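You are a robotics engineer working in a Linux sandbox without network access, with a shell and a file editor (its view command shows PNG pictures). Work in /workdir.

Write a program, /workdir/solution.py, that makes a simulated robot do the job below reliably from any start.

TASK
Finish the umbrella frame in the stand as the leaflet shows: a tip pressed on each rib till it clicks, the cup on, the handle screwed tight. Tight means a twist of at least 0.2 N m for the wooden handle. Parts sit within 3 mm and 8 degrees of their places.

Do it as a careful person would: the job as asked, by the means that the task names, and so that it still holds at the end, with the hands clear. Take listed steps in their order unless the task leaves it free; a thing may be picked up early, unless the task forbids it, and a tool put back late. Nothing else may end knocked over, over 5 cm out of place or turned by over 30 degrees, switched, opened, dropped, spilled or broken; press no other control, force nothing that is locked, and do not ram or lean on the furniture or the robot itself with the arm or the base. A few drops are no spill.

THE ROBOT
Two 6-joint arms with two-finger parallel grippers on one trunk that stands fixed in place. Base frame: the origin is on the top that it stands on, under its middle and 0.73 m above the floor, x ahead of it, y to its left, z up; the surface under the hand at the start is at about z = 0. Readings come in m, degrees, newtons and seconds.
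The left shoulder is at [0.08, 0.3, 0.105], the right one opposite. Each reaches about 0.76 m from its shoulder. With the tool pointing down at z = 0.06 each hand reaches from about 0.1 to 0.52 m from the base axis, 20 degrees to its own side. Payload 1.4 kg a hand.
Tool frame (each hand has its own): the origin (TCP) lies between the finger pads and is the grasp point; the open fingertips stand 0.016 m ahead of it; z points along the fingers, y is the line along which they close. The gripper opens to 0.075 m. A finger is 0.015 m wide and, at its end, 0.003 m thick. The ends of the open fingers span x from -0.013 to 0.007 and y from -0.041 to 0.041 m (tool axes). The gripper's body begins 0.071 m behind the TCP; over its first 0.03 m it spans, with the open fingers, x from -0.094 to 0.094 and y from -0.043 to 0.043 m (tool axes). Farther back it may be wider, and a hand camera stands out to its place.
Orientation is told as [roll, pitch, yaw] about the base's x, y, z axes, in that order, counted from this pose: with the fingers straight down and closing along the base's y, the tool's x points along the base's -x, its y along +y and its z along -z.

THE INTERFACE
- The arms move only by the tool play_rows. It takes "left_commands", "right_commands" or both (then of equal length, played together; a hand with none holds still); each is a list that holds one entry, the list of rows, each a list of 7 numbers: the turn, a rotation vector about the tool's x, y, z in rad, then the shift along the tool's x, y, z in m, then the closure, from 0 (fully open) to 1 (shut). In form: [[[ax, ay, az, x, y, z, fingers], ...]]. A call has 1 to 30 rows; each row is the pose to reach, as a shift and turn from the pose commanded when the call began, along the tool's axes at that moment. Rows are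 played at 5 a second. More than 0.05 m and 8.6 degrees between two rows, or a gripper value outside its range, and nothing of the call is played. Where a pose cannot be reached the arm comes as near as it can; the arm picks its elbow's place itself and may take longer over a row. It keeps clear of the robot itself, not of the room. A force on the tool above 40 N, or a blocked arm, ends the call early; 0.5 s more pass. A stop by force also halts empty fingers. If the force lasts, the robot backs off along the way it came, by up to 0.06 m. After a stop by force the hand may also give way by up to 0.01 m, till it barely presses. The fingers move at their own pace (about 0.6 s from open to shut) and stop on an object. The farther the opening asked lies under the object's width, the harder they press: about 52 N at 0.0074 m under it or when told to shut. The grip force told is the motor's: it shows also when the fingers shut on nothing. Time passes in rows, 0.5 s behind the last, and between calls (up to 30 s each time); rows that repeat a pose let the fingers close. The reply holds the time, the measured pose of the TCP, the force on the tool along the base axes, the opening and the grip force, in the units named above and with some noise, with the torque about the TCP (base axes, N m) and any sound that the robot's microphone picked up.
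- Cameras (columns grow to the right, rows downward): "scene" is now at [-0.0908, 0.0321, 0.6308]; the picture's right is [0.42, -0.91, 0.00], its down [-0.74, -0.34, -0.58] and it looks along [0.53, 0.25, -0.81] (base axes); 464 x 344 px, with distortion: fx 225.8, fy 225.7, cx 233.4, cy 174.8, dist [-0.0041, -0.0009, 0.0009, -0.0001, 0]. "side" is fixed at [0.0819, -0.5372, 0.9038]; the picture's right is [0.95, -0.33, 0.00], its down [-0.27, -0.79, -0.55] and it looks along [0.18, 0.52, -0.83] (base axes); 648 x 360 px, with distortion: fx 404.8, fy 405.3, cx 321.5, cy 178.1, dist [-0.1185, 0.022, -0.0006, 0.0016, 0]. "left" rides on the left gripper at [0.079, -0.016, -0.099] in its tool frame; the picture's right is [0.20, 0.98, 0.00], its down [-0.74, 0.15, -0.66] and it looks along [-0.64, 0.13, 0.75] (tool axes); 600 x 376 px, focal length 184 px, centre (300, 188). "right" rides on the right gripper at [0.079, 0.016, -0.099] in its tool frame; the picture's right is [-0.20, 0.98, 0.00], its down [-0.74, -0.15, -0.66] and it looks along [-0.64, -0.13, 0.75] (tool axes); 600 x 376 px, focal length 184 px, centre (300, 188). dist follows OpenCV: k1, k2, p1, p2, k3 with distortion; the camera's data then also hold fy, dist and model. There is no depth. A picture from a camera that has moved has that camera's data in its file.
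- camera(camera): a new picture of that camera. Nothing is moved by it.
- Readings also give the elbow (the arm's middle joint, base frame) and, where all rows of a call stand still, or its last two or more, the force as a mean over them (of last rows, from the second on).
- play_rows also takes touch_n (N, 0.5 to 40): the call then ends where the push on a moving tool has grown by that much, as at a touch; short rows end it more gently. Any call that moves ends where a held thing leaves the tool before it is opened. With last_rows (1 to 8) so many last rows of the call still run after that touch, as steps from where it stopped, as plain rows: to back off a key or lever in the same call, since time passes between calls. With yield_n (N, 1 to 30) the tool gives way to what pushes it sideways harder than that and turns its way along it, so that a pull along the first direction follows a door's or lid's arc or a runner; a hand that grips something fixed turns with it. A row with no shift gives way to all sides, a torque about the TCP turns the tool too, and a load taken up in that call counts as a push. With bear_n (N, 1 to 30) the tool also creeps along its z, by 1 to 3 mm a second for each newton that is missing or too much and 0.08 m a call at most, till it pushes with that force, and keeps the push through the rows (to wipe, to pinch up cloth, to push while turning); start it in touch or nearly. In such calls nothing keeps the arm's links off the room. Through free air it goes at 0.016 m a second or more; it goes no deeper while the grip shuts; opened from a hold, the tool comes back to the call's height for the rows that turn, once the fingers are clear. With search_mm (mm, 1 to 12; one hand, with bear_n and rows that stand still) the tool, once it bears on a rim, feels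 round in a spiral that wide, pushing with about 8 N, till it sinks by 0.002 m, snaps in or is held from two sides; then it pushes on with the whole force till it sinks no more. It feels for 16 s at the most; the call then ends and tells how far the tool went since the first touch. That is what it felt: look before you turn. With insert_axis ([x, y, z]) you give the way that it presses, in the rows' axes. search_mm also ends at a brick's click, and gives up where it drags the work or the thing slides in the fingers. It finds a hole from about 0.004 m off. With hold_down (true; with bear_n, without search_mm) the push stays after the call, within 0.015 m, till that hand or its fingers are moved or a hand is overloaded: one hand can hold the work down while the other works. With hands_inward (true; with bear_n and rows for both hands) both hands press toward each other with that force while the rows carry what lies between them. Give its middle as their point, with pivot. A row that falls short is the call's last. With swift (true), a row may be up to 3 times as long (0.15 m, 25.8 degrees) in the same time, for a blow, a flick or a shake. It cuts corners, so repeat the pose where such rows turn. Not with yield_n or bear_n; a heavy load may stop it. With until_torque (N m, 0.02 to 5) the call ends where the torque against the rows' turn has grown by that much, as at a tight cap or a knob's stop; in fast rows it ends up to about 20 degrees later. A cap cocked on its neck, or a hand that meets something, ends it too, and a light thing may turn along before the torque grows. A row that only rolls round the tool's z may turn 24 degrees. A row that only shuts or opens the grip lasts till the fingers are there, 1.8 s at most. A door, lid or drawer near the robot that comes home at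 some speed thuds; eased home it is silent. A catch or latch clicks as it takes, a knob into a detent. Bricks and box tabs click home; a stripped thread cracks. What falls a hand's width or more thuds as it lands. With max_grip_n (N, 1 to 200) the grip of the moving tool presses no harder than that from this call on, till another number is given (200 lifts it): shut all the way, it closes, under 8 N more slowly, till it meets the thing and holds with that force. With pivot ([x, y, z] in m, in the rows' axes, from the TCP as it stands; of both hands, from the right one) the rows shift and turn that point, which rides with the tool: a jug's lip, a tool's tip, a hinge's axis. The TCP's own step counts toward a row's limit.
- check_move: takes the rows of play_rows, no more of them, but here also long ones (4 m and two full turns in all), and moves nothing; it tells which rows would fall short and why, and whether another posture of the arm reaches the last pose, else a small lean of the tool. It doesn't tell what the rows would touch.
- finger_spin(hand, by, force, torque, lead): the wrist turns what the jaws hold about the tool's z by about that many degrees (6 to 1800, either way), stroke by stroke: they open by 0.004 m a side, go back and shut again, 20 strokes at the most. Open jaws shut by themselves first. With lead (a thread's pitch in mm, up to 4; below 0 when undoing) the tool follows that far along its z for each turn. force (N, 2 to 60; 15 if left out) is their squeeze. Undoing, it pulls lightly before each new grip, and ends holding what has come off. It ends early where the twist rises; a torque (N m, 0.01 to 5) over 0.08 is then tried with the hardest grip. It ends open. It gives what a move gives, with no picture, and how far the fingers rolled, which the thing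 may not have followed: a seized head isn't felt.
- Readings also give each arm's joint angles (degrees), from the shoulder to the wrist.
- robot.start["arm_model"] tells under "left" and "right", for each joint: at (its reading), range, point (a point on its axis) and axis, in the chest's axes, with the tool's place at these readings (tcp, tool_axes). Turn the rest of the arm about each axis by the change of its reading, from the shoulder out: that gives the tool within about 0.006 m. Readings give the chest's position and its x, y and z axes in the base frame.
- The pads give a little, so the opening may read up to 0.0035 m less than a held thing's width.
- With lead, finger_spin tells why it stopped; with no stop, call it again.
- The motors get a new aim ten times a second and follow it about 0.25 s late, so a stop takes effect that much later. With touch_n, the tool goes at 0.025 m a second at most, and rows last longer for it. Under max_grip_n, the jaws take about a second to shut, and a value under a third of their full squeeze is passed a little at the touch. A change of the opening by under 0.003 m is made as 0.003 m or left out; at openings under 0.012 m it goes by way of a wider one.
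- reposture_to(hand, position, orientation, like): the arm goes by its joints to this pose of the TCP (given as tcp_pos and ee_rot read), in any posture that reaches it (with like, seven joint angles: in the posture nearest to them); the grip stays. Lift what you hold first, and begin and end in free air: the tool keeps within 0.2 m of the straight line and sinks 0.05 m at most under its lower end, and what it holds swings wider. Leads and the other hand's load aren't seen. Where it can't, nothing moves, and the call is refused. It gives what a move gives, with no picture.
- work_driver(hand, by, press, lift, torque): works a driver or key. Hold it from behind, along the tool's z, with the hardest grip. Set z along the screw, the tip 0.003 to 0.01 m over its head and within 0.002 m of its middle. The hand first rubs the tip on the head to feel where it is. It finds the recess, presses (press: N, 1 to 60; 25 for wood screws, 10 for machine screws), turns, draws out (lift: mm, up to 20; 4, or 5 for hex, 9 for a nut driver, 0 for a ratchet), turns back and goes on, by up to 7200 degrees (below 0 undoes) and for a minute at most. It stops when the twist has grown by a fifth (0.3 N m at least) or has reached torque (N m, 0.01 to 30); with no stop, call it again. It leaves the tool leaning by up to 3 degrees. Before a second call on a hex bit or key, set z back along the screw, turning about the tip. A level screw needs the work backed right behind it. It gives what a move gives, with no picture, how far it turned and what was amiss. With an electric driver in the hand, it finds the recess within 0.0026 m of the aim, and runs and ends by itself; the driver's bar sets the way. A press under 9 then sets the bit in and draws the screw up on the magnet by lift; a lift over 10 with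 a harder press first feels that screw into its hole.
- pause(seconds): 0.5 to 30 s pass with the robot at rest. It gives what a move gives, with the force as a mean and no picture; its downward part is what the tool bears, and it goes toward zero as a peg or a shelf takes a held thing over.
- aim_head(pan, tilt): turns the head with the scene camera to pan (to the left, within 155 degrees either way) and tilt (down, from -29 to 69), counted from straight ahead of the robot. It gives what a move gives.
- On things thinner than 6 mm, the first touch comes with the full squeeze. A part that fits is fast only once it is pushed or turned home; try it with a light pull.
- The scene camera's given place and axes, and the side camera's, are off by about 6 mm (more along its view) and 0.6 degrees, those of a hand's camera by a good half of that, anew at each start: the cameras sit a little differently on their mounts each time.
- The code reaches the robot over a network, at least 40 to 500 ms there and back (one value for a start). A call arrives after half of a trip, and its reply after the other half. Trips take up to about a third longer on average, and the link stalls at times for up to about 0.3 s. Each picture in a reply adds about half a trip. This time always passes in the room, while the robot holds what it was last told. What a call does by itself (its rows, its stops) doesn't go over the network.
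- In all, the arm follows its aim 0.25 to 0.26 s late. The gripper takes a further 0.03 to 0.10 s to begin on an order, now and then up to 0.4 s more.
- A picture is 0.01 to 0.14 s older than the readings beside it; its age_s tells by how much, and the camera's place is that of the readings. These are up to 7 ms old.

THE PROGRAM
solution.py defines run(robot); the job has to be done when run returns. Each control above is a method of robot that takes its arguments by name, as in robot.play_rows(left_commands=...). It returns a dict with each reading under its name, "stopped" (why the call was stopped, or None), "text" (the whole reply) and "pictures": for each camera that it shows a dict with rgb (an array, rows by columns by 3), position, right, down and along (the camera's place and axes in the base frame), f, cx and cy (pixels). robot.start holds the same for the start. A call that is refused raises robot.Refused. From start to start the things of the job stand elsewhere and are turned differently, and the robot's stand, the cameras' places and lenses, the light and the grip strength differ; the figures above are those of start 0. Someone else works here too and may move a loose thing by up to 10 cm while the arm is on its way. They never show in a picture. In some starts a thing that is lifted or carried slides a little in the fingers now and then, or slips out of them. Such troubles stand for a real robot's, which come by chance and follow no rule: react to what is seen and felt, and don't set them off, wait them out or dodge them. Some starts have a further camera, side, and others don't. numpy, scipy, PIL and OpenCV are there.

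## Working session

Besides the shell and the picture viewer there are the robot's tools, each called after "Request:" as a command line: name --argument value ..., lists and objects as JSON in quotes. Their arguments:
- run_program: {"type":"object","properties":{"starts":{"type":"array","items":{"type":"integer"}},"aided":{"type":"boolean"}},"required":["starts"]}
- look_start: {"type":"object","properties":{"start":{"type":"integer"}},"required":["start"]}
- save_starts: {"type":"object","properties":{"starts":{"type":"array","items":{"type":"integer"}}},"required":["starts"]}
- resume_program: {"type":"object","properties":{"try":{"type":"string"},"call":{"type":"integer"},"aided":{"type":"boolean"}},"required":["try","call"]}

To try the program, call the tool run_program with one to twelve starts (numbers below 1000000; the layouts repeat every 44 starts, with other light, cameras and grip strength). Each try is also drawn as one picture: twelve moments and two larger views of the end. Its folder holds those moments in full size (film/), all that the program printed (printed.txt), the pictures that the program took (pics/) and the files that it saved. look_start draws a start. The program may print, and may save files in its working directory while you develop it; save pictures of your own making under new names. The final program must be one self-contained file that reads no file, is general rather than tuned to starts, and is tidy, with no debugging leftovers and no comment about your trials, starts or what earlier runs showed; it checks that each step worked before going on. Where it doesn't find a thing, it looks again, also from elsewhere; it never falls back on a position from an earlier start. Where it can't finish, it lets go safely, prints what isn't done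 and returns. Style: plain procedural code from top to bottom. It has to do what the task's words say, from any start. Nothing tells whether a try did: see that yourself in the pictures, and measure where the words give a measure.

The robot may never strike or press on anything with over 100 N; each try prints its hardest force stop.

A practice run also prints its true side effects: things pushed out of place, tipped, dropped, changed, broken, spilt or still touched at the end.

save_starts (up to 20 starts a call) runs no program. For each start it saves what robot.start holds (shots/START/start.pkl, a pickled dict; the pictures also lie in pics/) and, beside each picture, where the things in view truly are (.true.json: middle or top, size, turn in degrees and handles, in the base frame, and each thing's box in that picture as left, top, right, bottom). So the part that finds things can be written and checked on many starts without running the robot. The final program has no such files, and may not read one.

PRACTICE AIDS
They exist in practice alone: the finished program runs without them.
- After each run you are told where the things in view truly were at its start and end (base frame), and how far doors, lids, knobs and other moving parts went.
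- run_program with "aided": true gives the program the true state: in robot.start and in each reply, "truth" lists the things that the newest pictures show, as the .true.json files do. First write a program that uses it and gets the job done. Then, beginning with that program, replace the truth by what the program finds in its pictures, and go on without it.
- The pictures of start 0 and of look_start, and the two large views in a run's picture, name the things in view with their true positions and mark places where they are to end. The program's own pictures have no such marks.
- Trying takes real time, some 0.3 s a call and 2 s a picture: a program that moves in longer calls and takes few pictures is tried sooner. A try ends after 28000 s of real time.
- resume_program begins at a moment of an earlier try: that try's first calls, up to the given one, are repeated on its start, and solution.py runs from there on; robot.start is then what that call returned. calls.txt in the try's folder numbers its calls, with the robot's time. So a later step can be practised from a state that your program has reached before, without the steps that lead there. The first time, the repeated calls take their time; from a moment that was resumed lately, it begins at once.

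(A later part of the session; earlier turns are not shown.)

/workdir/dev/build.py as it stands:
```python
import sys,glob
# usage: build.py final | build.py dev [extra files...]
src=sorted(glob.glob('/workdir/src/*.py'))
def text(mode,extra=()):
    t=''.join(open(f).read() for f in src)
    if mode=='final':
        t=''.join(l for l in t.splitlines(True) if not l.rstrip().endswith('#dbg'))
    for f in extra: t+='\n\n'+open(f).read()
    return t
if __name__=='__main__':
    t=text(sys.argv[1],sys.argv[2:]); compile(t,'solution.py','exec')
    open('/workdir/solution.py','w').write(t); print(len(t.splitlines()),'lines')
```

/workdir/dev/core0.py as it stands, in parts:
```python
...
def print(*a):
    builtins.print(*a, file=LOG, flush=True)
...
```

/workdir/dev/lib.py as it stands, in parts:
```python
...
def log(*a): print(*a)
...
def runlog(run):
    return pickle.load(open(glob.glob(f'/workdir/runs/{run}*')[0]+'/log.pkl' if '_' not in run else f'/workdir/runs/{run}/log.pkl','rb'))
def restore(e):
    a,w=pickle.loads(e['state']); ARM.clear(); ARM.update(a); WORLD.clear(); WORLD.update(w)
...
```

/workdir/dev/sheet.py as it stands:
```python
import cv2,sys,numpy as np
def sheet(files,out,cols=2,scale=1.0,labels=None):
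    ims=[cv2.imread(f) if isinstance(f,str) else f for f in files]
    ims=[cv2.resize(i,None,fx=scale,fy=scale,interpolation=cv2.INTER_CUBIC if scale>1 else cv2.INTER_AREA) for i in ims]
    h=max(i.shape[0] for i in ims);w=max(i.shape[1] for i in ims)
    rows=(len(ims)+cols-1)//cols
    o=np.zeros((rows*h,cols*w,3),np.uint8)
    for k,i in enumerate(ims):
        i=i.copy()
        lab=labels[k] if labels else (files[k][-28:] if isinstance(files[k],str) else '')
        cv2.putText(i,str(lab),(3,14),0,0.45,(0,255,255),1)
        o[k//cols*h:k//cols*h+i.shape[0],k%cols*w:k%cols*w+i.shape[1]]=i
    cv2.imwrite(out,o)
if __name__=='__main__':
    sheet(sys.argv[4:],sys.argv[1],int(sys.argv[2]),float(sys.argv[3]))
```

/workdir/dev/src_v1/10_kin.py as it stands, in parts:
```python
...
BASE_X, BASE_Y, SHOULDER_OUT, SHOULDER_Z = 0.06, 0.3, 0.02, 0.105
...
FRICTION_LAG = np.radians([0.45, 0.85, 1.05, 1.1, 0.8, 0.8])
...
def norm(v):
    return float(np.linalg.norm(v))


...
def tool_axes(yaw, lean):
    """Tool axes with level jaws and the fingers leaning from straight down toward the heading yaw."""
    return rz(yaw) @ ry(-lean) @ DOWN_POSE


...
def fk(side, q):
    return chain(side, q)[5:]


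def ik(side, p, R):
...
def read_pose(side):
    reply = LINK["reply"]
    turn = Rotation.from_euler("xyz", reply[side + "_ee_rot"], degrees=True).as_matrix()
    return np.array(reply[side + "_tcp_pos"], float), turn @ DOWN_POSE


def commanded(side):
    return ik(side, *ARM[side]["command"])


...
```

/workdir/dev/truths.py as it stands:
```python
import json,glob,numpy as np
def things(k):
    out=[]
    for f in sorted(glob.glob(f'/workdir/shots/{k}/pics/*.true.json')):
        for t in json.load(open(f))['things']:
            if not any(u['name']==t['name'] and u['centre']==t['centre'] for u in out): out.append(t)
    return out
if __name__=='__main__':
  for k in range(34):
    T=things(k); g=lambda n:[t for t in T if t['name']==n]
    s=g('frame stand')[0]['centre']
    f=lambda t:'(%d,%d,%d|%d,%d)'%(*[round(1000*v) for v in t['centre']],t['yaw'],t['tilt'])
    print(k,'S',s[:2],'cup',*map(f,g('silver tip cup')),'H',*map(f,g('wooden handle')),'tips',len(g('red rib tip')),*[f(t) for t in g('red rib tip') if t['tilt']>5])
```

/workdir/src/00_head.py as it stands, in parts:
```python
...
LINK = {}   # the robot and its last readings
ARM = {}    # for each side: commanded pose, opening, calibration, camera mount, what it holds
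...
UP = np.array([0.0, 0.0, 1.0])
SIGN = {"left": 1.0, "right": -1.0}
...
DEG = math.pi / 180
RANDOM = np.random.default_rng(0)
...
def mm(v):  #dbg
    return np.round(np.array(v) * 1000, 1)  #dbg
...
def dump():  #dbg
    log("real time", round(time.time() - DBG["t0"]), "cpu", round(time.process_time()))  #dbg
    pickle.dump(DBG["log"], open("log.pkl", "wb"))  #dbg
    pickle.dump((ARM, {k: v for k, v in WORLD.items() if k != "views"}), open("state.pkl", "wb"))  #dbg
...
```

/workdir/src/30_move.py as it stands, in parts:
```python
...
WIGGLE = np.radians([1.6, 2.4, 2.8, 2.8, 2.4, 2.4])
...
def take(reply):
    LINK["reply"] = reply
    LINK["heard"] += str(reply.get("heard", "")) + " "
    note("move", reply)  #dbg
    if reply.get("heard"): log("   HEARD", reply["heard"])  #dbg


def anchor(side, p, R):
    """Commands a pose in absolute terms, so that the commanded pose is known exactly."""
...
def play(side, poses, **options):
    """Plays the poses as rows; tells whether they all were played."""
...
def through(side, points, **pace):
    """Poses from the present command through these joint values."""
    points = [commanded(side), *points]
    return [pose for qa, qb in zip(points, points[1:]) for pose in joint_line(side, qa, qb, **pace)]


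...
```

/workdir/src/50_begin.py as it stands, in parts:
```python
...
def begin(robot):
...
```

```bash
cd /workdir; cat dev/lg; cat dev/lib.py; dev/lg 022 6 "refine|  part |board|locate" | cut -c1-230 | head -130
```

```text
#!/bin/bash
# usage: lg RUN START [pattern-to-exclude]
sed -n '/recentre/,$p' /workdir/runs/$1_start$2/log.txt | grep -v -E "${3:-refine|  part |locate|board}" | cut -c1-${W:-200}
import sys,os,glob,json
sys.path.insert(0,'/workdir/dev')
from sheet import sheet
from truths import things
for _f in sorted(glob.glob('/workdir/src/*.py')): exec(compile(open(_f).read(),_f,'exec'))
def log(*a): print(*a)
WORLD.update({"tipped":set(),"on stud":[],"parts":[],"boards":[]})
def runlog(run):
    return pickle.load(open(glob.glob(f'/workdir/runs/{run}*')[0]+'/log.pkl' if '_' not in run else f'/workdir/runs/{run}/log.pkl','rb'))
def restore(e):
    a,w=pickle.loads(e['state']); ARM.clear(); ARM.update(a); WORLD.clear(); WORLD.update(w)
def logview(L,i):
    e=L[i]; c=list(e['pictures'])[0]; v=make_view(e['pictures'][c]); v['raw']=np.asarray(e['pictures'][c]['rgb']); v['cam']=v['camera']=c; v['n']=i; v['arms']=e.get('arms'); v['hands']=e.get('hands',{}); v['truth']=e.get('truth')
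    if 'view' in e: v['p'],v['R']=e['view']; v['tool']=e['tool']; v['q']=e.get('q'); v['side']=c
    return v
def logviews(L): return {i:logview(L,i) for i,e in enumerate(L) if e['tag'].startswith('picture')}
def crop(v,c,half,k,pts=(),gamma=1.0,img=None,col=(0,255,255)):
    u=project(v,np.array(c)) if len(c)==3 else np.array(c,float)
    M=np.array([[k,0,-k*(u[0]-half)],[0,k,-k*(u[1]-half)]],float)
    img=v.get('raw',v['rgb']) if img is None else img
    im=cv2.warpAffine((255*np.clip(img[...,::-1]/255,0,1)**gamma).astype(np.uint8),M,(int(2*half*k),)*2,flags=cv2.INTER_CUBIC)
    if len(pts):
        for q in project(v,np.array(pts)[:,:3]): cv2.circle(im,tuple(((q-u+half)*k).round().astype(int)),1,col,-1)
    return cv2.rotate(im,cv2.ROTATE_180) if v.get('cam') in SIGN else im
def whole(v,k=1,pts=(),img=None):
    img=v.get('raw',v['rgb']) if img is None else img
    im=cv2.resize(np.clip(img[...,::-1],0,255).astype(np.uint8),None,fx=k,fy=k,interpolation=cv2.INTER_CUBIC)
    if len(pts):
        for u in project(v,np.array(pts)[:,:3]): cv2.circle(im,tuple(np.clip((u+0.5)*k-0.5,-1e4,1e4).round().astype(int)),1,(0,255,255),-1)
    return cv2.rotate(im,cv2.ROTATE_180) if v.get('cam') in SIGN else im
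def data(run):
    D=pickle.load(open(f'/workdir/dev/data/{run}.pkl','rb')); ARM.clear(); ARM.update(D['ARM']); WORLD.clear(); WORLD.update(D['WORLD'])
    for v in D['cal']+D['close']+[D['scene']]: v.update(rgb=cv2.GaussianBlur(v['raw'].astype(np.float32),(0,0),0.6),size=v['raw'].shape[:2],hands={},camera=v['cam'])
    WORLD['table']={}
    D['off']=WORLD['stand']-D['st']
    return D
RUNS=sorted((os.path.basename(f)[:-4] for f in glob.glob('/workdir/dev/data/*.pkl')),key=lambda r:int(r.split('start')[1]))
NAMES={'tip':'red rib tip','cup':'silver tip cup','handle':'wooden handle'}
[46 62s] recentre [ 6.6 -3.4  0. ] [389.9 -29.9   0. ]
[48 63s] PICK tip [309. 321.   6.] yaw 0 tilt 90 score 0.66 fit 0.00 err [-0.1  2.1  0.6] 85 left merit 1.10 direct 1.10 skew 0 lean 85 open 22.6 
[54 81s]    level 5.6
[54 81s] PICK tip [306. 321.   6.] yaw -5 tilt 83 score 0.84 fit 0.50 err [-2.4  2.3  0.6] 85 left merit 1.10 direct 1.10 skew 0 lean 78 open 22.6 here
[56 85s]       settle [-0.8  1.   0.3]
[57 87s]       settle [ 0.7 -0.6  1.1]
[58 90s]       come down True [ 0.9 -0.6  5.2] [2.9, -1.0, 14.0]
[60 91s]       between tip [306. 320.   5.] yaw -6 tilt 84 score 0.84 fit 0.50 err [-2.7  0.8 -0.2] 85 [0.43] miss [-1.   0.9 -1.2]
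[64 96s]    in hand left 0.0097 [-0.3 -0.9 10.8] [-0.9835 -0.0093 -0.1805] -> [-0.3  0.6 10.2] [-0.9923  0.0237 -0.1214] [0.56]
[64 96s]    hover left 4 1.12 yaw 312 lean 83 [ 51. -17. 135. -19.  93.   0.]
[66 102s]    watch right [0.99, 0.99, 0.99] 69
[70 107s]    held [1.8 3.8 6.7] [-0.0103 -0.0302  0.9995] [0.55 0.67] in tool [1.5 0.6 8.8] 83 | true [-0.3  0.4  1.2] 1
[71 110s]       settle [ 2.1  2.  -2.7]
[72 112s]       settle [-0.5 -0.9  1.8]
[73 114s]       settle [-0.  -0.2 -0.4]
[75 114s]    held [ 0.4 -0.6  3.8] [-0.0078  0.0082  0.9999] [0.55 0.69] in tool [1.3 0.6 9.1] 83 | true [ 0.3 -0.5  1.3] 1
[77 119s]       bear 4 [ -1.5  -0.4 183.3] [0.31, -0.27, 2.4] 0.0097 | true [-1.4 -0.9  0.8] 2
[78 121s]    STOP stopped in row 5 (left hand): the arm was blocked; the commanded pose is now the measured one []
[78 121s]       bear 8 [ -1.3   0.5 179. ] [1.94, -1.5, 6.22] 0.0097 | true [-1.  -0.1  0.5] 2
[80 124s]    HEARD snap
[80 124s]    STOP stopped in row 10 (left hand): the arm was blocked; the commanded pose is now the measured one []
[80 124s]       bear 14 [ -1.3   1.3 172. ] [1.55, -2.39, 12.93] 0.0097 | true [-0.9  0.5 -0.5] 4
[84 129s]    sits right tip 4 [-0.   0.   0.2] [0.67] | true [-0.2  0.2  0.7] 1
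[84 129s] === MOUNT 0 True
[84 129s] PICK tip [151. 184.   6.] yaw -72 tilt 90 score 0.60 fit 0.00 err [-0.9  2.7  0.5] 85 left merit 0.58 direct 0.58 skew 0 lean 75 open 22.6 
[90 138s]    level 1.4
[90 138s] PICK tip [149. 181.   6.] yaw -81 tilt 91 score 0.74 fit 0.42 err [-2.8  0.3  0.6] 85 left merit 0.66 direct 0.66 skew 0 lean 76 open 22.6 here
[92 142s]       settle [ 0.1  7.1 -1.7]
[93 144s]       settle [ 0.8 -0.6  0.9]
[94 147s]       come down True [ 0.9 -0.6  4.6] [0.5, -4.1, 14.5]
[96 148s]       between tip [150. 180.   5.] yaw -81 tilt 91 score 0.74 fit 0.42 err [-2.2 -0.9 -0.1] 85 [0.41] miss [ 1.3 -0.3 -1.1]
[100 153s]    in hand left 0.0097 [-3.5  0.3 11.5] [-0.97    0.0125 -0.2429] -> [-2.2  0.5  9.6] [-0.9852 -0.0512 -0.1634] [0.41]
[100 153s]    hover left 3 1.1 yaw 312 lean 81 [ 40. -21. 136. -13.  82.   3.]
[102 158s]    watch right [0.99, 0.99, 0.84] 53
[106 161s]    held [4.9 2.4 6.5] [-0.1326  0.0379  0.9904] [0.59 0.77] in tool [-1.8  0.4  8.3] 72 | true [-0.3 -0.6  0.9] 7
[108 165s]       settle [ 2.8  1.8 -2.2]
[109 168s]       settle [-0.8  1.  -3.3]
[110 170s]       settle [-1.2 -2.6 -1.9]
[111 172s]       settle [-1.3 -0.7 -2.3]
[113 172s]    held [-0.3 -0.5  1.5] [ 0.0322 -0.0057  0.9995] [0.51 0.68] in tool [-2.1  1.6  9.3] 73 | true [-0.3 -0.1  1. ] 1
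[115 176s]       bear 4 [  0.2  -0.3 182.6] [0.64, -0.3, 2.87] 0.0097 | true [-0.2 -0.5  1.1] 2
[116 178s]       bear 8 [  1.7   2.3 177.4] [0.56, -1.03, 6.81] 0.0097 | true [ 1.5  1.9 -1.1] 2
[118 180s]    HEARD snap
[118 180s]    STOP stopped in row 5 (left hand): the arm was blocked; the commanded pose is now the measured one []
[118 180s]       bear 14 [  0.4   1.5 172.4] [1.44, -1.72, 13.55] 0.0097 | true [ 0.3  0.1 -0.1] 1
[122 185s]    sits right tip 3 [0.1 0.1 0.1] [0.74] | true [-0.4  0.5  0.6] 1
[122 185s] === MOUNT 1 True
[122 185s] PICK tip [297.  31.   6.] yaw 126 tilt 90 score 0.65 fit 0.00 err [-1.1  1.3  0.6] 85 right merit 0.50 direct 0.50 skew 0 lean 65 open 22.6 
[130 199s]    level -0.5
[130 199s] PICK tip [294.  31.   6.] yaw 124 tilt 89 score 0.54 fit 0.59 err [-3.5  1.2  0.6] 85 right merit 0.51 direct 0.51 skew 0 lean 65 open 22.6 here
[132 204s]       settle [-15.4   0.    4.1]
[133 206s]       settle [-0.3 -0.2 -2.3]
[134 208s]       settle [ 0.2 -2.1 -3.2]
[135 210s]       come down True [-0.3 -2.1  5.2] [-1.3, 0.5, 4.1]
[137 211s]       between tip [291.  31.   4.] yaw 124 tilt 88 score 0.54 fit 0.59 err [-6.6  1.1 -0.5] 85 [0.46] miss [ 3.5 -1.4  0.4]
[140 216s]       settle [-16.5  -2.4   0.2]
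[141 218s]       settle [0.9 0.7 3.1]
[142 220s]       settle [1.3 1.  1.3]
[143 223s]       come down True [-0.   1.6  1.1] [0.7, 0.3, 3.3]
[145 224s]       between tip [291.  31.   3.] yaw 125 tilt 87 score 0.54 fit 0.59 err [-6.5  1.1 -1.7] 85 [0.47] miss [-0.8 -0.9 -1.5]
[149 229s]    in hand right 0.0097 [-3.1  2.5 13.2] [-0.8768 -0.0048 -0.4808] -> [-4.4 -0.7 16.4] [-0.9374 -0.1331 -0.3218] [0.52]
[149 229s]    hover right 5 1.1 yaw 36 lean 71 [ 43. -30. 132.   8.  99.  -2.]
[151 235s]    watch left [0.96, 0.96, 0.96] 38
[155 240s]    held [-8.  -2.9 13.6] [-0.1846 -0.1015  0.9776] [0.66 0.72] in tool [-2.5 -0.2 14.5] 59 | true [0.1 0.3 0.8] 12
[157 245s]       settle [-9.6 -2.8  1.5]
[158 247s]       settle [-2.7 -0.7 -4.6]
[159 249s]       settle [-3.3  0.  -4.7]
[160 250s]       settle [-2.9  0.3 -3.5]
[162 250s]    held [-4.5 -3.5 -0.5] [0.1333 0.0962 0.9864] [0.64 0.71] in tool [-1.5 -2.3 15.2] 67 | true [-0.2  0.4  0.8] 10
[164 255s]       settle [-11.1  -0.3   1.6]
[165 256s]       settle [-3.1 -2.5 -9.3]
[166 258s]       settle [-3.1 -2.3 -4.8]
[167 260s]       settle [4.4 1.3 8.2]
[169 260s]    held [ 1.6  0.7 13.8] [0.1008 0.0928 0.9906] [0.67 0.83] in tool [-2.4 -0.8 14.9] 77 | true [-0.5  0.5  1.1] 8
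[171 264s]       settle [-11.9   1.2  -3.1]
[172 266s]       settle [ 3.5 -1.9  2.1]
[173 268s]       settle [ 0.3 -0.2  1. ]
[175 268s]    held [-0.3 -0.7  4.2] [0.0346 0.0267 0.999 ] [0.63 0.6 ] in tool [-1.7 -0.8 15.3] 80 | true [-0.2  0.2  0.7] 1
[177 273s]       bear 4 [ -4.7  -4.6 181.7] [2.35, 2.39, 2.08] 0.0097 | true [-0.8 -2.2 -0.8] 16
[178 274s]       bear 8 [ -7.5  -3.1 179.8] [1.7, 0.22, 7.31] 0.0097 | true [-3.5 -0.6 -1.7] 19
[180 277s]    STOP stopped in row 5 (right hand): the arm was blocked; the commanded pose is now the measured one []
[180 277s]       bear 14 [-12.6  -8.1 176.3] [-0.44, -2.46, 12.78] 0.0097 | true [-5.4 -2.6 -3.2] 42
[182 280s]       bear 20 [-13.6 -10.2 163.1] [-17.34, -13.31, 25.55] 0.0097 | true [ -6.2  -4.2 -15.5] 44
[183 280s]    CHECK 6 right hand would fall short: row 3, 4, 5, 6 (row 3: the arm would meet the robot's body; short by 0.016 m and 3.0 degrees; no clear posture reaches th
[186 288s]    STOP stopped in row 4 (right hand): the arm was blocked; the commanded pose is now the measured one ["right hand out of reach, approached as far as the arm can: row 3 (row 3: the arm wou
[186 288s]       bear 26 [-13.9 -14.  162.9] None 0.0097 | true [ -4.3  -4.2 -11.7] 69
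[187 288s]    CHECK 18 right hand would fall short: row 12, 13, 14, 15, 16, 17, 18 (row 12: the arm would meet the robot's body; short by 0.012 m and 3.0 degrees; no clear p
[190 293s]    STOP None ["right hand out of reach, approached as far as the arm can: row 12 (row 12: the arm would meet the robot's body; short by 0.011 m and 2.0 degrees)"]
[191 294s]       bear 32 [-106.3  -97.5   -5.9] None 0.0097 | true [-11.7 -11.   -6.7] 75
[195 298s] === MOUNT 2 True
[195 298s] real time 295 cpu 24
```

```bash
cd /workdir; ls runs | tr '\n' ' '; ls dev; cat > dev/w1.py <<'E'
exec(open('/workdir/dev/lib.py').read())
import re as _re
run=sys.argv[1]
L=runlog(run)
idx=[int(m.group(1)) for l in open(f'/workdir/runs/{run}/log.txt') for m in [_re.match(r'\[(\d+) .*settle',l)] if m]
np.set_printoptions(precision=2,suppress=True,linewidth=200,floatmode='fixed',sign=' ')
for i in idx[:int(sys.argv[2])]:
    e=L[i]; restore(e); LINK['reply']=e
    a0,_=pickle.loads(L[i-1]['state'])
    side=[s for s in SIGN if norm(a0[s]['command'][0]-ARM[s]['command'][0])>1e-9][0]
    qc=commanded(side); qm=ik(side,*read_pose(side))
    print(i,side[0],np.degrees(qm).round(1),'lag',np.degrees(qc-qm),'F',e[side+'_wrist_force'])
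E
python3 dev/w1.py 022_start6 60
```

```text
003_start0 004_start0 005_start0 005_start4 005_start7 006_start0 007_start0 008_start0 009_start0 010_start0 011_start0 012_start0 013_start0 014_start0 015_start0 016_start0 017_start0 017_start2 018_start0 018_start2 019_start1 019_start12 019_start14 019_start17 019_start21 019_start22 019_start25 019_start28 019_start29 019_start32 019_start4 019_start9 020_start0 020_start1 020_start2 020_start3 021_start4 021_start6 022_start4 022_start6 W.pkl
a.png
b.png
body.py
build.py
cal.pkl
cal1.py
caldata.pkl
colours.pkl
common.py
core0.py
data
devlib.py
e1.py
e2.py
e3.py
e4.py
e5.py
fing.py
fit0.py
fit1.py
fit2.py
fit3.py
fits.pkl
geo.py
kin.py
lg
lib.py
o.txt
o1.txt
o2.txt
prep.py
sheet.py
src_v1
t1.py
t10.py
t11.py
t2.py
t3.py
t4.py
t5.py
t6.py
t7.py
t8.py
t9.py
truths.py
u1.py
u10.py
u11.py
u12.py
u2.py
u3.py
u4.py
u5.py
u6.py
u7.py
u8.py
u9.py
v1.py
v2.py
v3.py
v4.py
v5.py
v6.py
v7.py
v8.py
vis.py
x1.py
x2.py
x3.py
56 l [ -3.10  16.50 110.90  59.60  90.40  -7.30] lag [ 0.47  1.05  0.75 -0.97  0.74  0.77] F [0.2, 0.4, 1.1]
57 l [ -2.70  16.60 110.60  59.70  90.40  -7.30] lag [ 0.35  1.19  0.89 -1.04  0.75  0.75] F [0.0, 0.6, 1.5]
71 l [ 50.30 -15.50 137.10 -22.40  92.10   1.10] lag [ 0.76  0.62  0.79 -1.01  1.14  1.06] F [0.6, -0.1, 1.3]
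72 l [ 51.10 -15.70 136.60 -22.10  92.80   1.50] lag [ 0.49  0.65  1.12 -1.29  0.76  1.05] F [1.2, 1.2, 2.2]
73 l [ 50.70 -15.60 136.90 -22.30  92.30   1.50] lag [ 0.62  0.58  1.07 -1.29  1.03  0.96] F [1.2, 1.0, 1.6]
92 l [ 61.40   3.70 130.40  63.60  95.40 -18.60] lag [ 0.86  0.28  0.33 -1.40  0.24  1.23] F [1.9, -0.1, 1.1]
93 l [ 61.90   3.50 129.20  63.70  94.90 -18.40] lag [ 0.91  0.00  0.80 -1.79  0.20  1.41] F [1.1, -0.6, 1.2]
108 l [ 39.30 -16.90 127.40   0.80  80.10   2.90] lag [ 0.48  0.30  1.49 -1.79  0.53  1.98] F [0.1, 0.6, 2.0]
109 l [ 39.50 -17.30 128.10   0.60  79.80   4.20] lag [ 0.54  0.23  1.38 -2.31  0.58  1.91] F [0.8, 0.8, 1.8]
110 l [ 40.00 -17.00 127.60   0.60  80.10   4.00] lag [ 0.11 -0.13  1.78 -2.63  0.31  2.04] F [0.5, 0.4, 2.0]
111 l [ 39.70 -17.40 128.50  -0.40  80.20   4.30] lag [ 0.01  0.01  1.15 -2.05  0.01  1.83] F [1.6, 0.5, 1.0]
132 r [ 71.80  41.20  77.60  67.70 115.90 -46.80] lag [-1.14  3.51 -2.08 -0.08  1.76  0.67] F [0.1, 0.2, 1.5]
133 r [ 70.20  44.20  74.50  68.70 117.10 -47.00] lag [-1.26  3.15 -2.17 -0.03  1.52  0.88] F [0.2, -0.7, 1.4]
134 r [ 70.00  44.20  74.80  68.60 117.10 -46.60] lag [-1.15  2.93 -2.51  0.06  1.40  0.58] F [0.9, 0.5, 0.7]
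140 r [ 72.30  41.00  77.90  68.50 115.90 -46.30] lag [-1.21  3.16 -2.57 -0.06  1.72  0.66] F [1.3, 1.0, 1.5]
141 r [ 70.40  42.80  74.50  69.30 117.20 -46.50] lag [-1.22  3.73 -2.82  0.24  1.43  0.72] F [0.2, -0.2, 1.0]
142 r [ 70.30  43.60  73.60  69.90 117.00 -46.40] lag [-1.12  3.34 -2.07 -0.14  1.41  0.69] F [0.4, -0.5, 1.2]
157 r [ 42.00 -23.20 119.60  26.50  96.70   1.40] lag [ 0.13  0.81  0.72 -2.98  1.82  0.82] F [1.4, 0.9, 2.1]
158 r [ 41.90 -21.30 119.40  25.50  97.50   1.20] lag [ 0.06  0.66  0.63 -3.93  2.08  1.11] F [0.7, 0.5, 1.6]
159 r [ 42.00 -21.50 119.80  25.00  97.90   1.70] lag [-0.12  0.77  0.18 -4.08  1.92  0.77] F [1.9, -0.9, 2.0]
160 r [ 41.90 -21.30 119.30  25.30  97.80   1.60] lag [-0.28  0.64  0.27 -4.72  1.93  0.70] F [0.4, 0.0, 1.3]
164 r [ 43.00 -29.20 129.80  13.40  97.30   0.60] lag [-0.27  1.10  0.56 -2.85  1.38  0.63] F [1.8, 0.6, 1.6]
165 r [ 41.90 -26.90 129.50  13.40  97.40   0.60] lag [-0.11  0.81  0.40 -4.63  1.96  0.57] F [0.1, -0.2, 1.4]
166 r [ 42.20 -27.30 129.40  13.10  97.90   0.20] lag [-0.20  1.03  0.40 -5.57  1.82  0.86] F [0.3, -0.2, 1.7]
167 r [ 41.80 -27.40 129.40   9.60  97.60   0.50] lag [ 0.07  1.15  0.43 -3.12  2.11  0.83] F [1.2, 0.5, 1.7]
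171 r [ 42.20 -34.10 141.50  -2.60  95.70   0.40] lag [-0.67  2.62  0.56 -3.62  0.99  0.53] F [1.2, -0.4, 1.2]
172 r [ 40.10 -32.00 140.70  -5.30  95.10  -0.00] lag [ 0.05  2.36  0.93 -3.48  1.81  0.73] F [0.2, -0.9, 2.8]
173 r [ 40.90 -32.30 141.00  -5.20  95.70  -0.10] lag [-0.02  2.51  0.88 -3.49  1.83  0.90] F [0.0, -0.6, 0.8]
```

```bash
cd /workdir; wc -l dev/e?.py dev/x?.py; cat dev/e2.py | head -70; for r in 008 009 010 011 012 013; do echo == $r; head -c 600 runs/${r}_start0/printed.txt; done
```

```text
   25 dev/e1.py
   27 dev/e2.py
   21 dev/e3.py
   15 dev/e4.py
   22 dev/e5.py
   61 dev/x1.py
   39 dev/x2.py
   10 dev/x3.py
  220 total
def run(robot):
  try:
    begin(robot)
    rng = np.random.default_rng(1)
    c = np.array([t["centre"] for t in robot.start["truth"] if t["name"] == "frame stand"][0]) * [1, 1, 0]
    go("right", [0.25, -0.3, 0.2], T(0, 30)); go("right", [0.15, -0.45, 0.28], T(-40, 35))
    go("left", [0.30, 0.3, 0.28], T(0, 35)); go("left", [0.15, 0.45, 0.28], T(40, 35))
    for side in SIGN:
        s = SIGN[side]
        az = math.degrees(math.atan2(c[1] - s * 0.3, c[0] - 0.06))
        go(side, c - 0.1 * rz(math.radians(az))[:, 0] + [0, 0, 0.28], T(az, 45))
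        k = 0
        while k < 16:
            yaw, lean, back, z = az + rng.uniform(-45, 45), rng.uniform(15, 75), rng.uniform(0, 0.12), rng.uniform(0.25, 0.3)
            p = c - back * rz(math.radians(yaw))[:, 0] + [0, 0, z]
            R = T(yaw, lean) @ rz(rng.uniform(-0.4, 0.4))
            if slack(ik(side, p, R)) < 0.05 or (p + R @ [0.079, 0, -0.099])[2] < 0.22:
                continue
            go(side, p, R)
            if k % 4 == 0:
                snap(side)
                settle(side, p, R, 6)
            snap(side)
            k += 1
        go(side, [0.15, s * 0.45, 0.28], T(s * 40, 35))
  finally:
    dump()
== 008
== 009
== 010
== 011
== 012
== 013
```

```bash
cd /workdir; cat > dev/x4.py <<'E'
def run(robot):
  try:
    begin(robot)
    for side in SIGN:
        spot = np.array([0.28, SIGN[side] * BASE_Y, 0.0])
        play(side, through(side, [ik(side, spot + UP * 0.2, tool_axes(0, 30 * DEG))]))
    def meas(side): return ik(side, *read_pose(side))
    def rep(tag, side, q0):
        log(tag, "cmd", np.degrees(commanded(side) - q0).round(2), "meas", np.degrees(meas(side) - q0).round(2), "lag", np.degrees(commanded(side) - meas(side)).round(2), mm(read_pose(side)[0] - fk(side, q0)[0]))
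    for side, q0 in (("left", np.radians([-30, -15.5, 137, -22, 92, 1])), ("right", np.radians([-30, 16, 90, 60, 90, 5]))):
        play(side, through(side, [q0, q0])); anchor(side, *fk(side, q0))
        ways = np.array([1, 1, 1, -1, 1, 1.0])
        play(side, through(side, [q0 - ways * 2.5 * DEG] * 3)); rep("A0", side, q0)
        for k in list(range(-16, 14)) + list(range(12, -10, -1)):
            play(side, through(side, [q0 + ways * k * 0.15 * DEG])); rep("A", side, q0)
        for s in (1, 3):
            take(robot.pause(seconds=s)); rep("pause", side, q0)
        aim = q0 + ways * FRICTION_LAG
        for k in range(6):
            back = aim - ways * WIGGLE
            play(side, through(side, [back, back, aim - 0.3 * ways * WIGGLE, aim, aim], step=0.02)); rep("B", side, q0)
        for k in range(6):
            back = aim - ways * WIGGLE
            play(side, through(side, [back, back] + [aim - t * ways * WIGGLE for t in (0.45, 0.3, 0.2, 0.12, 0.06, 0.02, 0)], step=0.02)); rep("Bslow", side, q0)
        for k in range(6):
            play(side, through(side, [q0 + RANDOM.normal(size=6) * 2 * DEG] * 2))
            play(side, through(side, [q0 + (-1) ** j * ways * FRICTION_LAG * a for j, a in enumerate(np.linspace(2.2, 0.6, 16))] + [q0], step=0.04)); rep("C", side, q0)
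  except Exception:
    import traceback; log(traceback.format_exc())
  finally:
    dump()
E
python3 dev/build.py dev dev/x4.py
```

```text
1852 lines
```

Request:
run_program --starts '[4,6]' --aided true

```text
start 4: the program ran to its end; ended at 225 s after 164 calls; force stops 0; side effects: none; picture: runs/023_start4/film.png
truly, at the start (base frame, m): silver tip cup middle [0.248, -0.193, 0.008], turned -122.0 degrees; red rib tip middle [0.471, 0.076, 0.005], turned 14.0 degrees; red rib tip middle [0.342, 0.255, 0.005], turned -138.0 degrees; red rib tip middle [0.312, 0.2, 0.026], turned -90.0 degrees; red rib tip middle [0.312, 0.14, 0.026], turned -90.0 degrees; red rib tip middle [0.362, 0.2, 0.026], turned -90.0 degrees; red rib tip middle [0.362, 0.14, 0.026], turned -90.0 degrees; red rib tip middle [0.305, 0.172, 0.017], turned 33.0 degrees; red rib tip middle [0.136, 0.139, 0.005], turned 175.0 degrees; wooden handle middle [0.361, -0.188, 0.027], turned 164.0 degrees; handle board middle [0.339, -0.22, 0.012], turned -105.0 degrees; tipping leaflet middle [0.561, -0.31, 0.133], turned -84.0 degrees; tip board middle [0.337, 0.17, 0.01], turned -90.0 degrees; frame stand middle [0.337, -0.03, 0.105], turned -90.0 degrees
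truly, at the end (base frame, m): silver tip cup middle [0.248, -0.193, 0.008], turned -122.0 degrees; red rib tip middle [0.471, 0.076, 0.005], turned 14.0 degrees; red rib tip middle [0.342, 0.255, 0.005], turned -138.0 degrees; red rib tip middle [0.312, 0.2, 0.026], turned -90.0 degrees; red rib tip middle [0.312, 0.14, 0.026], turned -90.0 degrees; red rib tip middle [0.362, 0.2, 0.026], turned -90.0 degrees; red rib tip middle [0.362, 0.14, 0.026], turned -90.0 degrees; red rib tip middle [0.305, 0.172, 0.017], turned 33.0 degrees; red rib tip middle [0.136, 0.139, 0.005], turned 175.0 degrees; wooden handle middle [0.361, -0.188, 0.027], turned 164.0 degrees; tipping leaflet middle [0.561, -0.31, 0.133], turned -84.0 degrees; handle board middle [0.339, -0.22, 0.012], turned -105.0 degrees; tip board middle [0.337, 0.17, 0.01], turned -90.0 degrees

start 6: the program ran to its end; ended at 256 s after 164 calls; force stops 0; side effects: none; picture: runs/023_start6/film.png
truly, at the start (base frame, m): silver tip cup middle [0.423, -0.174, 0.008], turned 56.0 degrees; red rib tip middle [0.538, 0.293, 0.005], turned -47.0 degrees; red rib tip middle [0.149, 0.181, 0.005], turned 99.0 degrees; red rib tip middle [0.362, 0.2, 0.026], turned -90.0 degrees; red rib tip middle [0.362, 0.14, 0.026], turned -90.0 degrees; red rib tip middle [0.412, 0.2, 0.026], turned -90.0 degrees; red rib tip middle [0.412, 0.14, 0.026], turned -90.0 degrees; red rib tip middle [0.306, 0.319, 0.005], turned 175.0 degrees; red rib tip middle [0.295, 0.03, 0.005], turned -55.0 degrees; wooden handle middle [0.281, -0.244, 0.015], turned 98.0 degrees; handle board middle [0.394, -0.234, 0.012], turned -93.0 degrees; tip board middle [0.387, 0.17, 0.01], turned -90.0 degrees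; tipping leaflet middle [0.606, -0.306, 0.133], turned -90.0 degrees; frame stand middle [0.387, -0.03, 0.105], turned -90.0 degrees
truly, at the end (base frame, m): silver tip cup middle [0.423, -0.174, 0.008], turned 56.0 degrees; red rib tip middle [0.538, 0.293, 0.005], turned -47.0 degrees; red rib tip middle [0.149, 0.181, 0.005], turned 99.0 degrees; red rib tip middle [0.362, 0.2, 0.026], turned -90.0 degrees; red rib tip middle [0.362, 0.14, 0.026], turned -90.0 degrees; red rib tip middle [0.412, 0.2, 0.026], turned -90.0 degrees; red rib tip middle [0.412, 0.14, 0.026], turned -90.0 degrees; red rib tip middle [0.306, 0.319, 0.005], turned 175.0 degrees; red rib tip middle [0.295, 0.03, 0.005], turned -55.0 degrees; wooden handle middle [0.281, -0.244, 0.015], turned 98.0 degrees; handle board middle [0.394, -0.234, 0.012], turned -93.0 degrees; tipping leaflet middle [0.606, -0.306, 0.133], turned -90.0 degrees; tip board middle [0.387, 0.17, 0.01], turned -90.0 degrees
```

```bash
cd /workdir; sed -e 's/  */ /g' -e 's/cmd \[[^]]*\]//' runs/023_start6/log.txt | cut -c1-150 | awk 'NR<=74'
```

```text
[5 9s] A0  meas [-2.1 -2.08 -1.41 2.18 -1.86 -1.58] lag [-0.4 -0.42 -1.09 0.32 -0.64 -0.92] [-8.4 7.9 17.4]
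[6 10s] A  meas [-2.1 -2.06 -1.45 2.18 -1.85 -1.64] lag [-0.3 -0.34 -0.95 0.22 -0.55 -0.76] [-8.3 8. 17.5]
[7 11s] A  meas [-2.07 -2.06 -1.48 2.21 -1.83 -1.61] lag [-0.18 -0.19 -0.77 0.04 -0.42 -0.64] [-8.2 7.9 17.6]
[8 12s] A  meas [-2.08 -2.03 -1.52 2.22 -1.84 -1.61] lag [-0.02 -0.07 -0.58 -0.12 -0.26 -0.49] [-8.1 8. 17.7]
[9 13s] A  meas [-1.86 -2.03 -1.54 2.25 -1.72 -1.56] lag [-0.09 0.08 -0.41 -0.3 -0.23 -0.39] [-7.4 6.9 17.8]
[10 14s] A  meas [-1.83 -2.01 -1.58 2.27 -1.79 -1.57] lag [ 0.03 0.21 -0.22 -0.47 -0.01 -0.23] [-7.1 6.6 17.9]
[11 15s] A  meas [-1.79 -1.98 -1.6 2.26 -1.74 -1.57] lag [ 0.14 0.33 -0.05 -0.61 0.09 -0.08] [-6.9 6.5 17.9]
[12 16s] A  meas [-1.8 -1.94 -1.6 2.23 -1.76 -1.53] lag [ 0.3 0.44 0.1 -0.73 0.26 0.03] [-6.8 6.6 17.8]
[13 17s] A  meas [-1.78 -1.89 -1.59 2.17 -1.74 -1.52] lag [ 0.43 0.54 0.24 -0.82 0.39 0.17] [-6.6 6.6 17.6]
[14 18s] A  meas [-1.58 -1.87 -1.52 2.07 -1.64 -1.51] lag [ 0.38 0.67 0.32 -0.87 0.44 0.31] [-6. 5.6 17.2]
[15 19s] A  meas [-1.61 -1.77 -1.52 2.17 -1.68 -1.47] lag [ 0.56 0.72 0.47 -1.12 0.63 0.42] [-6. 5.7 16.1]
[16 20s] A  meas [-1.56 -1.61 -1.48 2.08 -1.63 -1.45] lag [ 0.66 0.71 0.58 -1.18 0.73 0.55] [-5.6 5.7 15.1]
[17 21s] A  meas [-1.2 -1.23 -1.54 1.65 -1.66 -1.47] lag [ 0.45 0.48 0.79 -0.9 0.91 0.72] [-2.9 4.1 14.6]
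[18 22s] A  meas [-0.99 -1.03 -1.55 1.46 -1.16 -1.44] lag [ 0.39 0.43 0.95 -0.86 0.56 0.84] [-2.3 4.4 14.1]
[19 23s] A  meas [-0.86 -1.03 -1.58 1.49 -0.93 -1.37] lag [ 0.41 0.58 1.13 -1.04 0.48 0.92] [-2.1 4.1 14.2]
[20 24s] A  meas [-0.47 -0.9 -1.1 1.09 -0.64 -1.32] lag [ 0.17 0.6 0.8 -0.79 0.34 1.02] [-1.4 2.1 11. ]
[21 25s] A  meas [-0.45 -0.51 -1.13 1.04 -0.55 -0.96] lag [ 0.3 0.36 0.98 -0.89 0.4 0.81] [-0.6 2.4 8.7]
[22 26s] A  meas [-0.43 -0.45 -1.1 1.06 -0.54 -0.9 ] lag [ 0.43 0.45 1.1 -1.06 0.54 0.9 ] [-0.5 2.3 8. ]
[23 27s] A  meas [-0.25 -0.25 -1.01 0.86 -0.46 -0.86] lag [ 0.4 0.4 1.16 -1.01 0.61 1.01] [0.4 1.5 6.6]
[24 28s] A  meas [ 0.06 -0.24 -0.4 0.54 0.04 -0.79] lag [ 0.24 0.54 0.7 -0.84 0.26 1.09] [-0.2 0.2 2.8]
[25 29s] A  meas [-0.01 -0.25 -0.32 0.38 -0.12 -0.81] lag [ 0.46 0.7 0.77 -0.83 0.57 1.26] [-0.2 0.2 2.9]
[26 30s] A  meas [ 0.37 -0.13 -0.28 0.32 0.31 -0.32] lag [ 0.23 0.73 0.88 -0.92 0.29 0.92] [ 0.9 -1.3 2. ]
[27 31s] A  meas [ 0.51 -0.05 -0.13 0.48 0.44 -0.22] lag [ 0.24 0.8 0.88 -1.23 0.31 0.97] [ 0.8 -2.2 -0.5]
[28 32s] A  meas [ 0.63 0.26 0.02 0.23 0.56 -0.18] lag [ 0.27 0.64 0.88 -1.13 0.34 1.08] [ 1.5 -2.5 -2.8]
[29 33s] A  meas [ 1.06 0.34 0.27 -0.21 0.88 -0.03] lag [-0.01 0.71 0.78 -0.84 0.17 1.08] [ 2.7 -4.5 -3.7]
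[30 34s] A  meas [ 1.08 0.6 0.3 -0.22 0.97 0.34] lag [ 0.12 0.6 0.9 -0.98 0.23 0.86] [ 3.1 -4.5 -5.7]
[31 35s] A  meas [ 1.17 0.71 0.34 -0.27 1.04 0.39] lag [ 0.18 0.64 1.01 -1.08 0.31 0.96] [ 3.4 -4.8 -6.6]
[32 36s] A  meas [ 1.12 0.71 0.68 -0.52 0.99 0.46] lag [ 0.38 0.79 0.82 -0.98 0.51 1.04] [ 2.8 -5. -8.4]
[33 37s] A  meas [ 1.2 1.03 0.75 -0.7 1.05 0.54] lag [ 0.45 0.62 0.9 -0.95 0.6 1.11] [ 3.5 -5.1 -10.4]
[34 38s] A  meas [ 1.31 1.08 0.74 -0.65 1.17 0.6 ] lag [ 0.49 0.72 1.06 -1.15 0.63 1.2 ] [ 3.8 -5.6 -10.9]
[35 39s] A  meas [ 1.56 1.26 0.75 -0.69 1.46 1.1 ] lag [ 0.39 0.69 1.2 -1.26 0.49 0.85] [ 4.7 -6.6 -12.1]
[36 40s] A  meas [ 1.57 1.26 0.78 -0.72 1.46 1.14] lag [ 0.23 0.54 1.02 -1.08 0.34 0.66] [ 4.7 -6.7 -12.2]
[37 41s] A  meas [ 1.37 1.23 0.8 -0.7 1.37 1.08] lag [ 0.28 0.42 0.85 -0.95 0.28 0.57] [ 4. -5.7 -12.2]
[38 42s] A  meas [ 1.39 1.24 0.81 -0.73 1.29 1.07] lag [ 0.11 0.26 0.69 -0.77 0.21 0.43] [ 4.2 -6. -12.3]
[39 43s] A  meas [ 1.26 1.22 0.83 -0.73 1.27 1.06] lag [ 0.09 0.13 0.52 -0.62 0.08 0.29] [ 3.7 -5.3 -12.3]
[40 44s] A  meas [ 1.32 1.22 0.82 -0.71 1.33 1.04] lag [-0.12 -0.02 0.38 -0.49 -0.13 0.16] [ 3.8 -5.5 -12.3]
[41 45s] A  meas [ 1.29 1.21 0.83 -0.71 1.3 1.03] lag [-0.24 -0.16 0.22 -0.34 -0.25 0.02] [ 3.7 -5.4 -12.3]
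[42 46s] A  meas [ 1.24 1.2 0.86 -0.73 1.25 1. ] lag [-0.34 -0.3 0.04 -0.17 -0.35 -0.1 ] [ 3.5 -5.2 -12.4]
[43 47s] A  meas [ 1.23 1.17 0.86 -0.7 1.24 1. ] lag [-0.48 -0.42 -0.11 -0.05 -0.49 -0.25] [ 3.4 -5.2 -12.3]
[44 48s] A  meas [ 1.21 1.17 0.83 -0.67 1.22 1. ] lag [-0.61 -0.57 -0.23 0.07 -0.62 -0.4 ] [ 3.4 -5.1 -12.2]
[45 49s] A  meas [ 1.2 1.14 0.83 -0.64 1.21 1. ] lag [-0.75 -0.69 -0.38 0.19 -0.76 -0.55] [ 3.3 -5.1 -12.1]
[46 50s] A  meas [ 1.25 1.14 0.87 -0.77 1.37 0.95] lag [-0.95 -0.84 -0.57 0.47 -1.07 -0.65] [ 3.3 -5. -11.9]
[47 51s] A  meas [ 1.1 1.05 0.82 -0.62 1.41 0.96] lag [-0.95 -0.9 -0.67 0.47 -1.26 -0.81] [ 2.5 -4. -11.4]
[48 52s] A  meas [ 0.57 0.96 0.87 -0.71 0.69 0.92] lag [-0.57 -0.96 -0.87 0.71 -0.69 -0.92] [ 1.5 -2.5 -10.9]
[49 53s] A  meas [ 0.44 0.84 0.77 -0.57 0.48 0.71] lag [-0.59 -0.99 -0.92 0.72 -0.63 -0.86] [ 1.2 -2.1 -9.8]
[50 54s] A  meas [ 0.3 0.65 0.76 -0.47 0.34 0.67] lag [-0.6 -0.95 -1.06 0.77 -0.64 -0.97] [ 0.5 -1.7 -8.8]
[51 55s] A  meas [ 0.03 0.48 0.58 -0.21 0.09 0.5 ] lag [-0.48 -0.93 -1.03 0.66 -0.54 -0.95] [-0.3 -0.6 -7.2]
[52 56s] A  meas [-0.34 0.37 0.68 -0.3 -0.16 0.38] lag [-0.26 -0.97 -1.28 0.9 -0.44 -0.98] [-1.6 1. -6.9]
[53 57s] A  meas [-0.47 0.12 0.48 -0.04 -0.38 0.21] lag [-0.28 -0.87 -1.23 0.79 -0.37 -0.96] [-2. 1.3 -4.6]
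[54 58s] A  meas [-0.48 0.15 0.34 -0.02 -0.38 0.16] lag [-0.42 -1.05 -1.24 0.92 -0.52 -1.06] [-1.7 1.6 -3.7]
[55 59s] A  meas [-0.67 0.13 0.15 0.09 -0.55 0.02] lag [-0.38 -1.18 -1.2 0.96 -0.5 -1.07] [-1.9 2.6 -2.5]
[56 60s] A  meas [-0.68 -0.41 0.13 0.36 -0.56 -0.03] lag [-0.52 -0.79 -1.33 0.84 -0.64 -1.17] [-3. 2.1 0.4]
[57 61s] A  meas [-0.87 -0.46 -0.07 0.53 -0.81 -0.43] lag [-0.48 -0.89 -1.28 0.82 -0.54 -0.92] [-3.3 3. 1.7]
[58 63s] pause  meas [-0.84 -0.48 -0.13 0.51 -0.67 -0.53] lag [-0.51 -0.87 -1.22 0.84 -0.68 -0.82] [-3.3 3.3 2.4]
[59 66s] pause  meas [-0.89 -0.5 -0.24 0.54 -0.83 -0.56] lag [-0.46 -0.85 -1.11 0.81 -0.52 -0.79] [-3.1 3.4 3.3]
[60 68s] B  meas [-0.19 0.2 0.27 -0.09 -0.27 0.02] lag [ 0.64 0.65 0.78 -1.01 1.07 0.78] [-0.5 0.3 -3.2]
[61 71s] B  meas [-0.29 0.45 0.46 -0.61 -0.25 -0.27] lag [ 0.74 0.4 0.59 -0.49 1.05 1.07] [-0.5 1.5 -4.4]
[62 73s] B  meas [-0.13 0.04 0.33 0.12 0.01 -0.33] lag [ 0.58 0.81 0.72 -1.22 0.79 1.13] [-1.5 0.5 -3.5]
[63 75s] B  meas [-0.06 0.04 0.6 -0.25 -0.05 0.02] lag [ 0.51 0.81 0.45 -0.85 0.85 0.78] [-1.2 -0.4 -4.1]
[64 77s] B  meas [-0. 0.03 -0.32 0.69 0.13 -0.19] lag [ 0.45 0.82 1.37 -1.79 0.67 0.99] [-0.3 0.4 -0.3]
[65 79s] B  meas [ 0.01 0.35 -0.57 0.61 0.03 -0.09] lag [ 0.44 0.5 1.62 -1.71 0.77 0.89] [ 1.1 0.7 -0.2]
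[66 82s] Bslow  meas [-0.17 0.3 0.07 -0.08 -0.24 -0.11] lag [ 0.62 0.55 0.98 -1.02 1.04 0.91] [ 0.1 0.7 -2.3]
[67 85s] Bslow  meas [-0.07 0.44 -0.01 -0.24 0.06 -0.14] lag [ 0.52 0.41 1.06 -0.86 0.74 0.94] [ 0.6 1.2 -2. ]
[68 88s] Bslow  meas [ 0.07 0.02 0.31 -0.23 0.1 -0.22] lag [ 0.38 0.83 0.74 -0.87 0.7 1.02] [-0.4 -0.3 -1.7]
[69 90s] Bslow  meas [-0.01 0.18 0.05 0.07 0.02 -0.25] lag [ 0.46 0.67 1. -1.17 0.78 1.05] [-0.1 0.3 -1.9]
[70 93s] Bslow  meas [ 0.08 0.32 -0.12 0.29 0.11 -0.12] lag [ 0.37 0.53 1.17 -1.39 0.69 0.92] [ 0.5 0. -2.4]
[71 96s] Bslow  meas [ 0.21 0.43 0.21 -0.35 0.43 -0.01] lag [ 0.24 0.42 0.84 -0.75 0.37 0.81] [ 0.7 0. -3.3]
[73 102s] C  meas [ 0.12 0.51 0.09 -0.22 0.32 0.1 ] lag [-0.12 -0.51 -0.09 0.22 -0.32 -0.1 ] [ 0.8 0.4 -3.4]
[75 108s] C  meas [-0. -0.18 0.48 -0.12 0.11 0.03] lag [ 0. 0.18 -0.48 0.12 -0.11 -0.03] [-1.4 -0.5 -2.2]
[77 114s] C  meas [ 0.02 0.22 -0.3 0.18 0.14 -0.06] lag [-0.02 -0.22 0.3 -0.18 -0.14 0.06] [0.7 0.7 0.3]
[79 120s] C  meas [ 0.2 -0.22 -0.07 0.48 0.41 0.01] lag [-0.2 0.22 0.07 -0.48 -0.41 -0.01] [-0.6 -0.7 0.2]
[81 126s] C  meas [ 0.03 0.15 -0.15 0.28 0.13 0.09] lag [-0.03 -0.15 0.15 -0.28 -0.13 -0.09] [ 0.2 0.2 -0.9]
[83 131s] C  meas [-0.2 0.04 0.34 0.3 -0.19 0.1 ] lag [ 0.2 -0.04 -0.34 -0.3 0.19 -0.1 ] [-1.5 0. -4.2]
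[86 136s] A0  meas [-2.35 -1.68 -1.07 1.63 -1.68 -1.96] lag [-0.15 -0.82 -1.43 0.87 -0.82 -0.54] [-8. -8.4 14.6]
```

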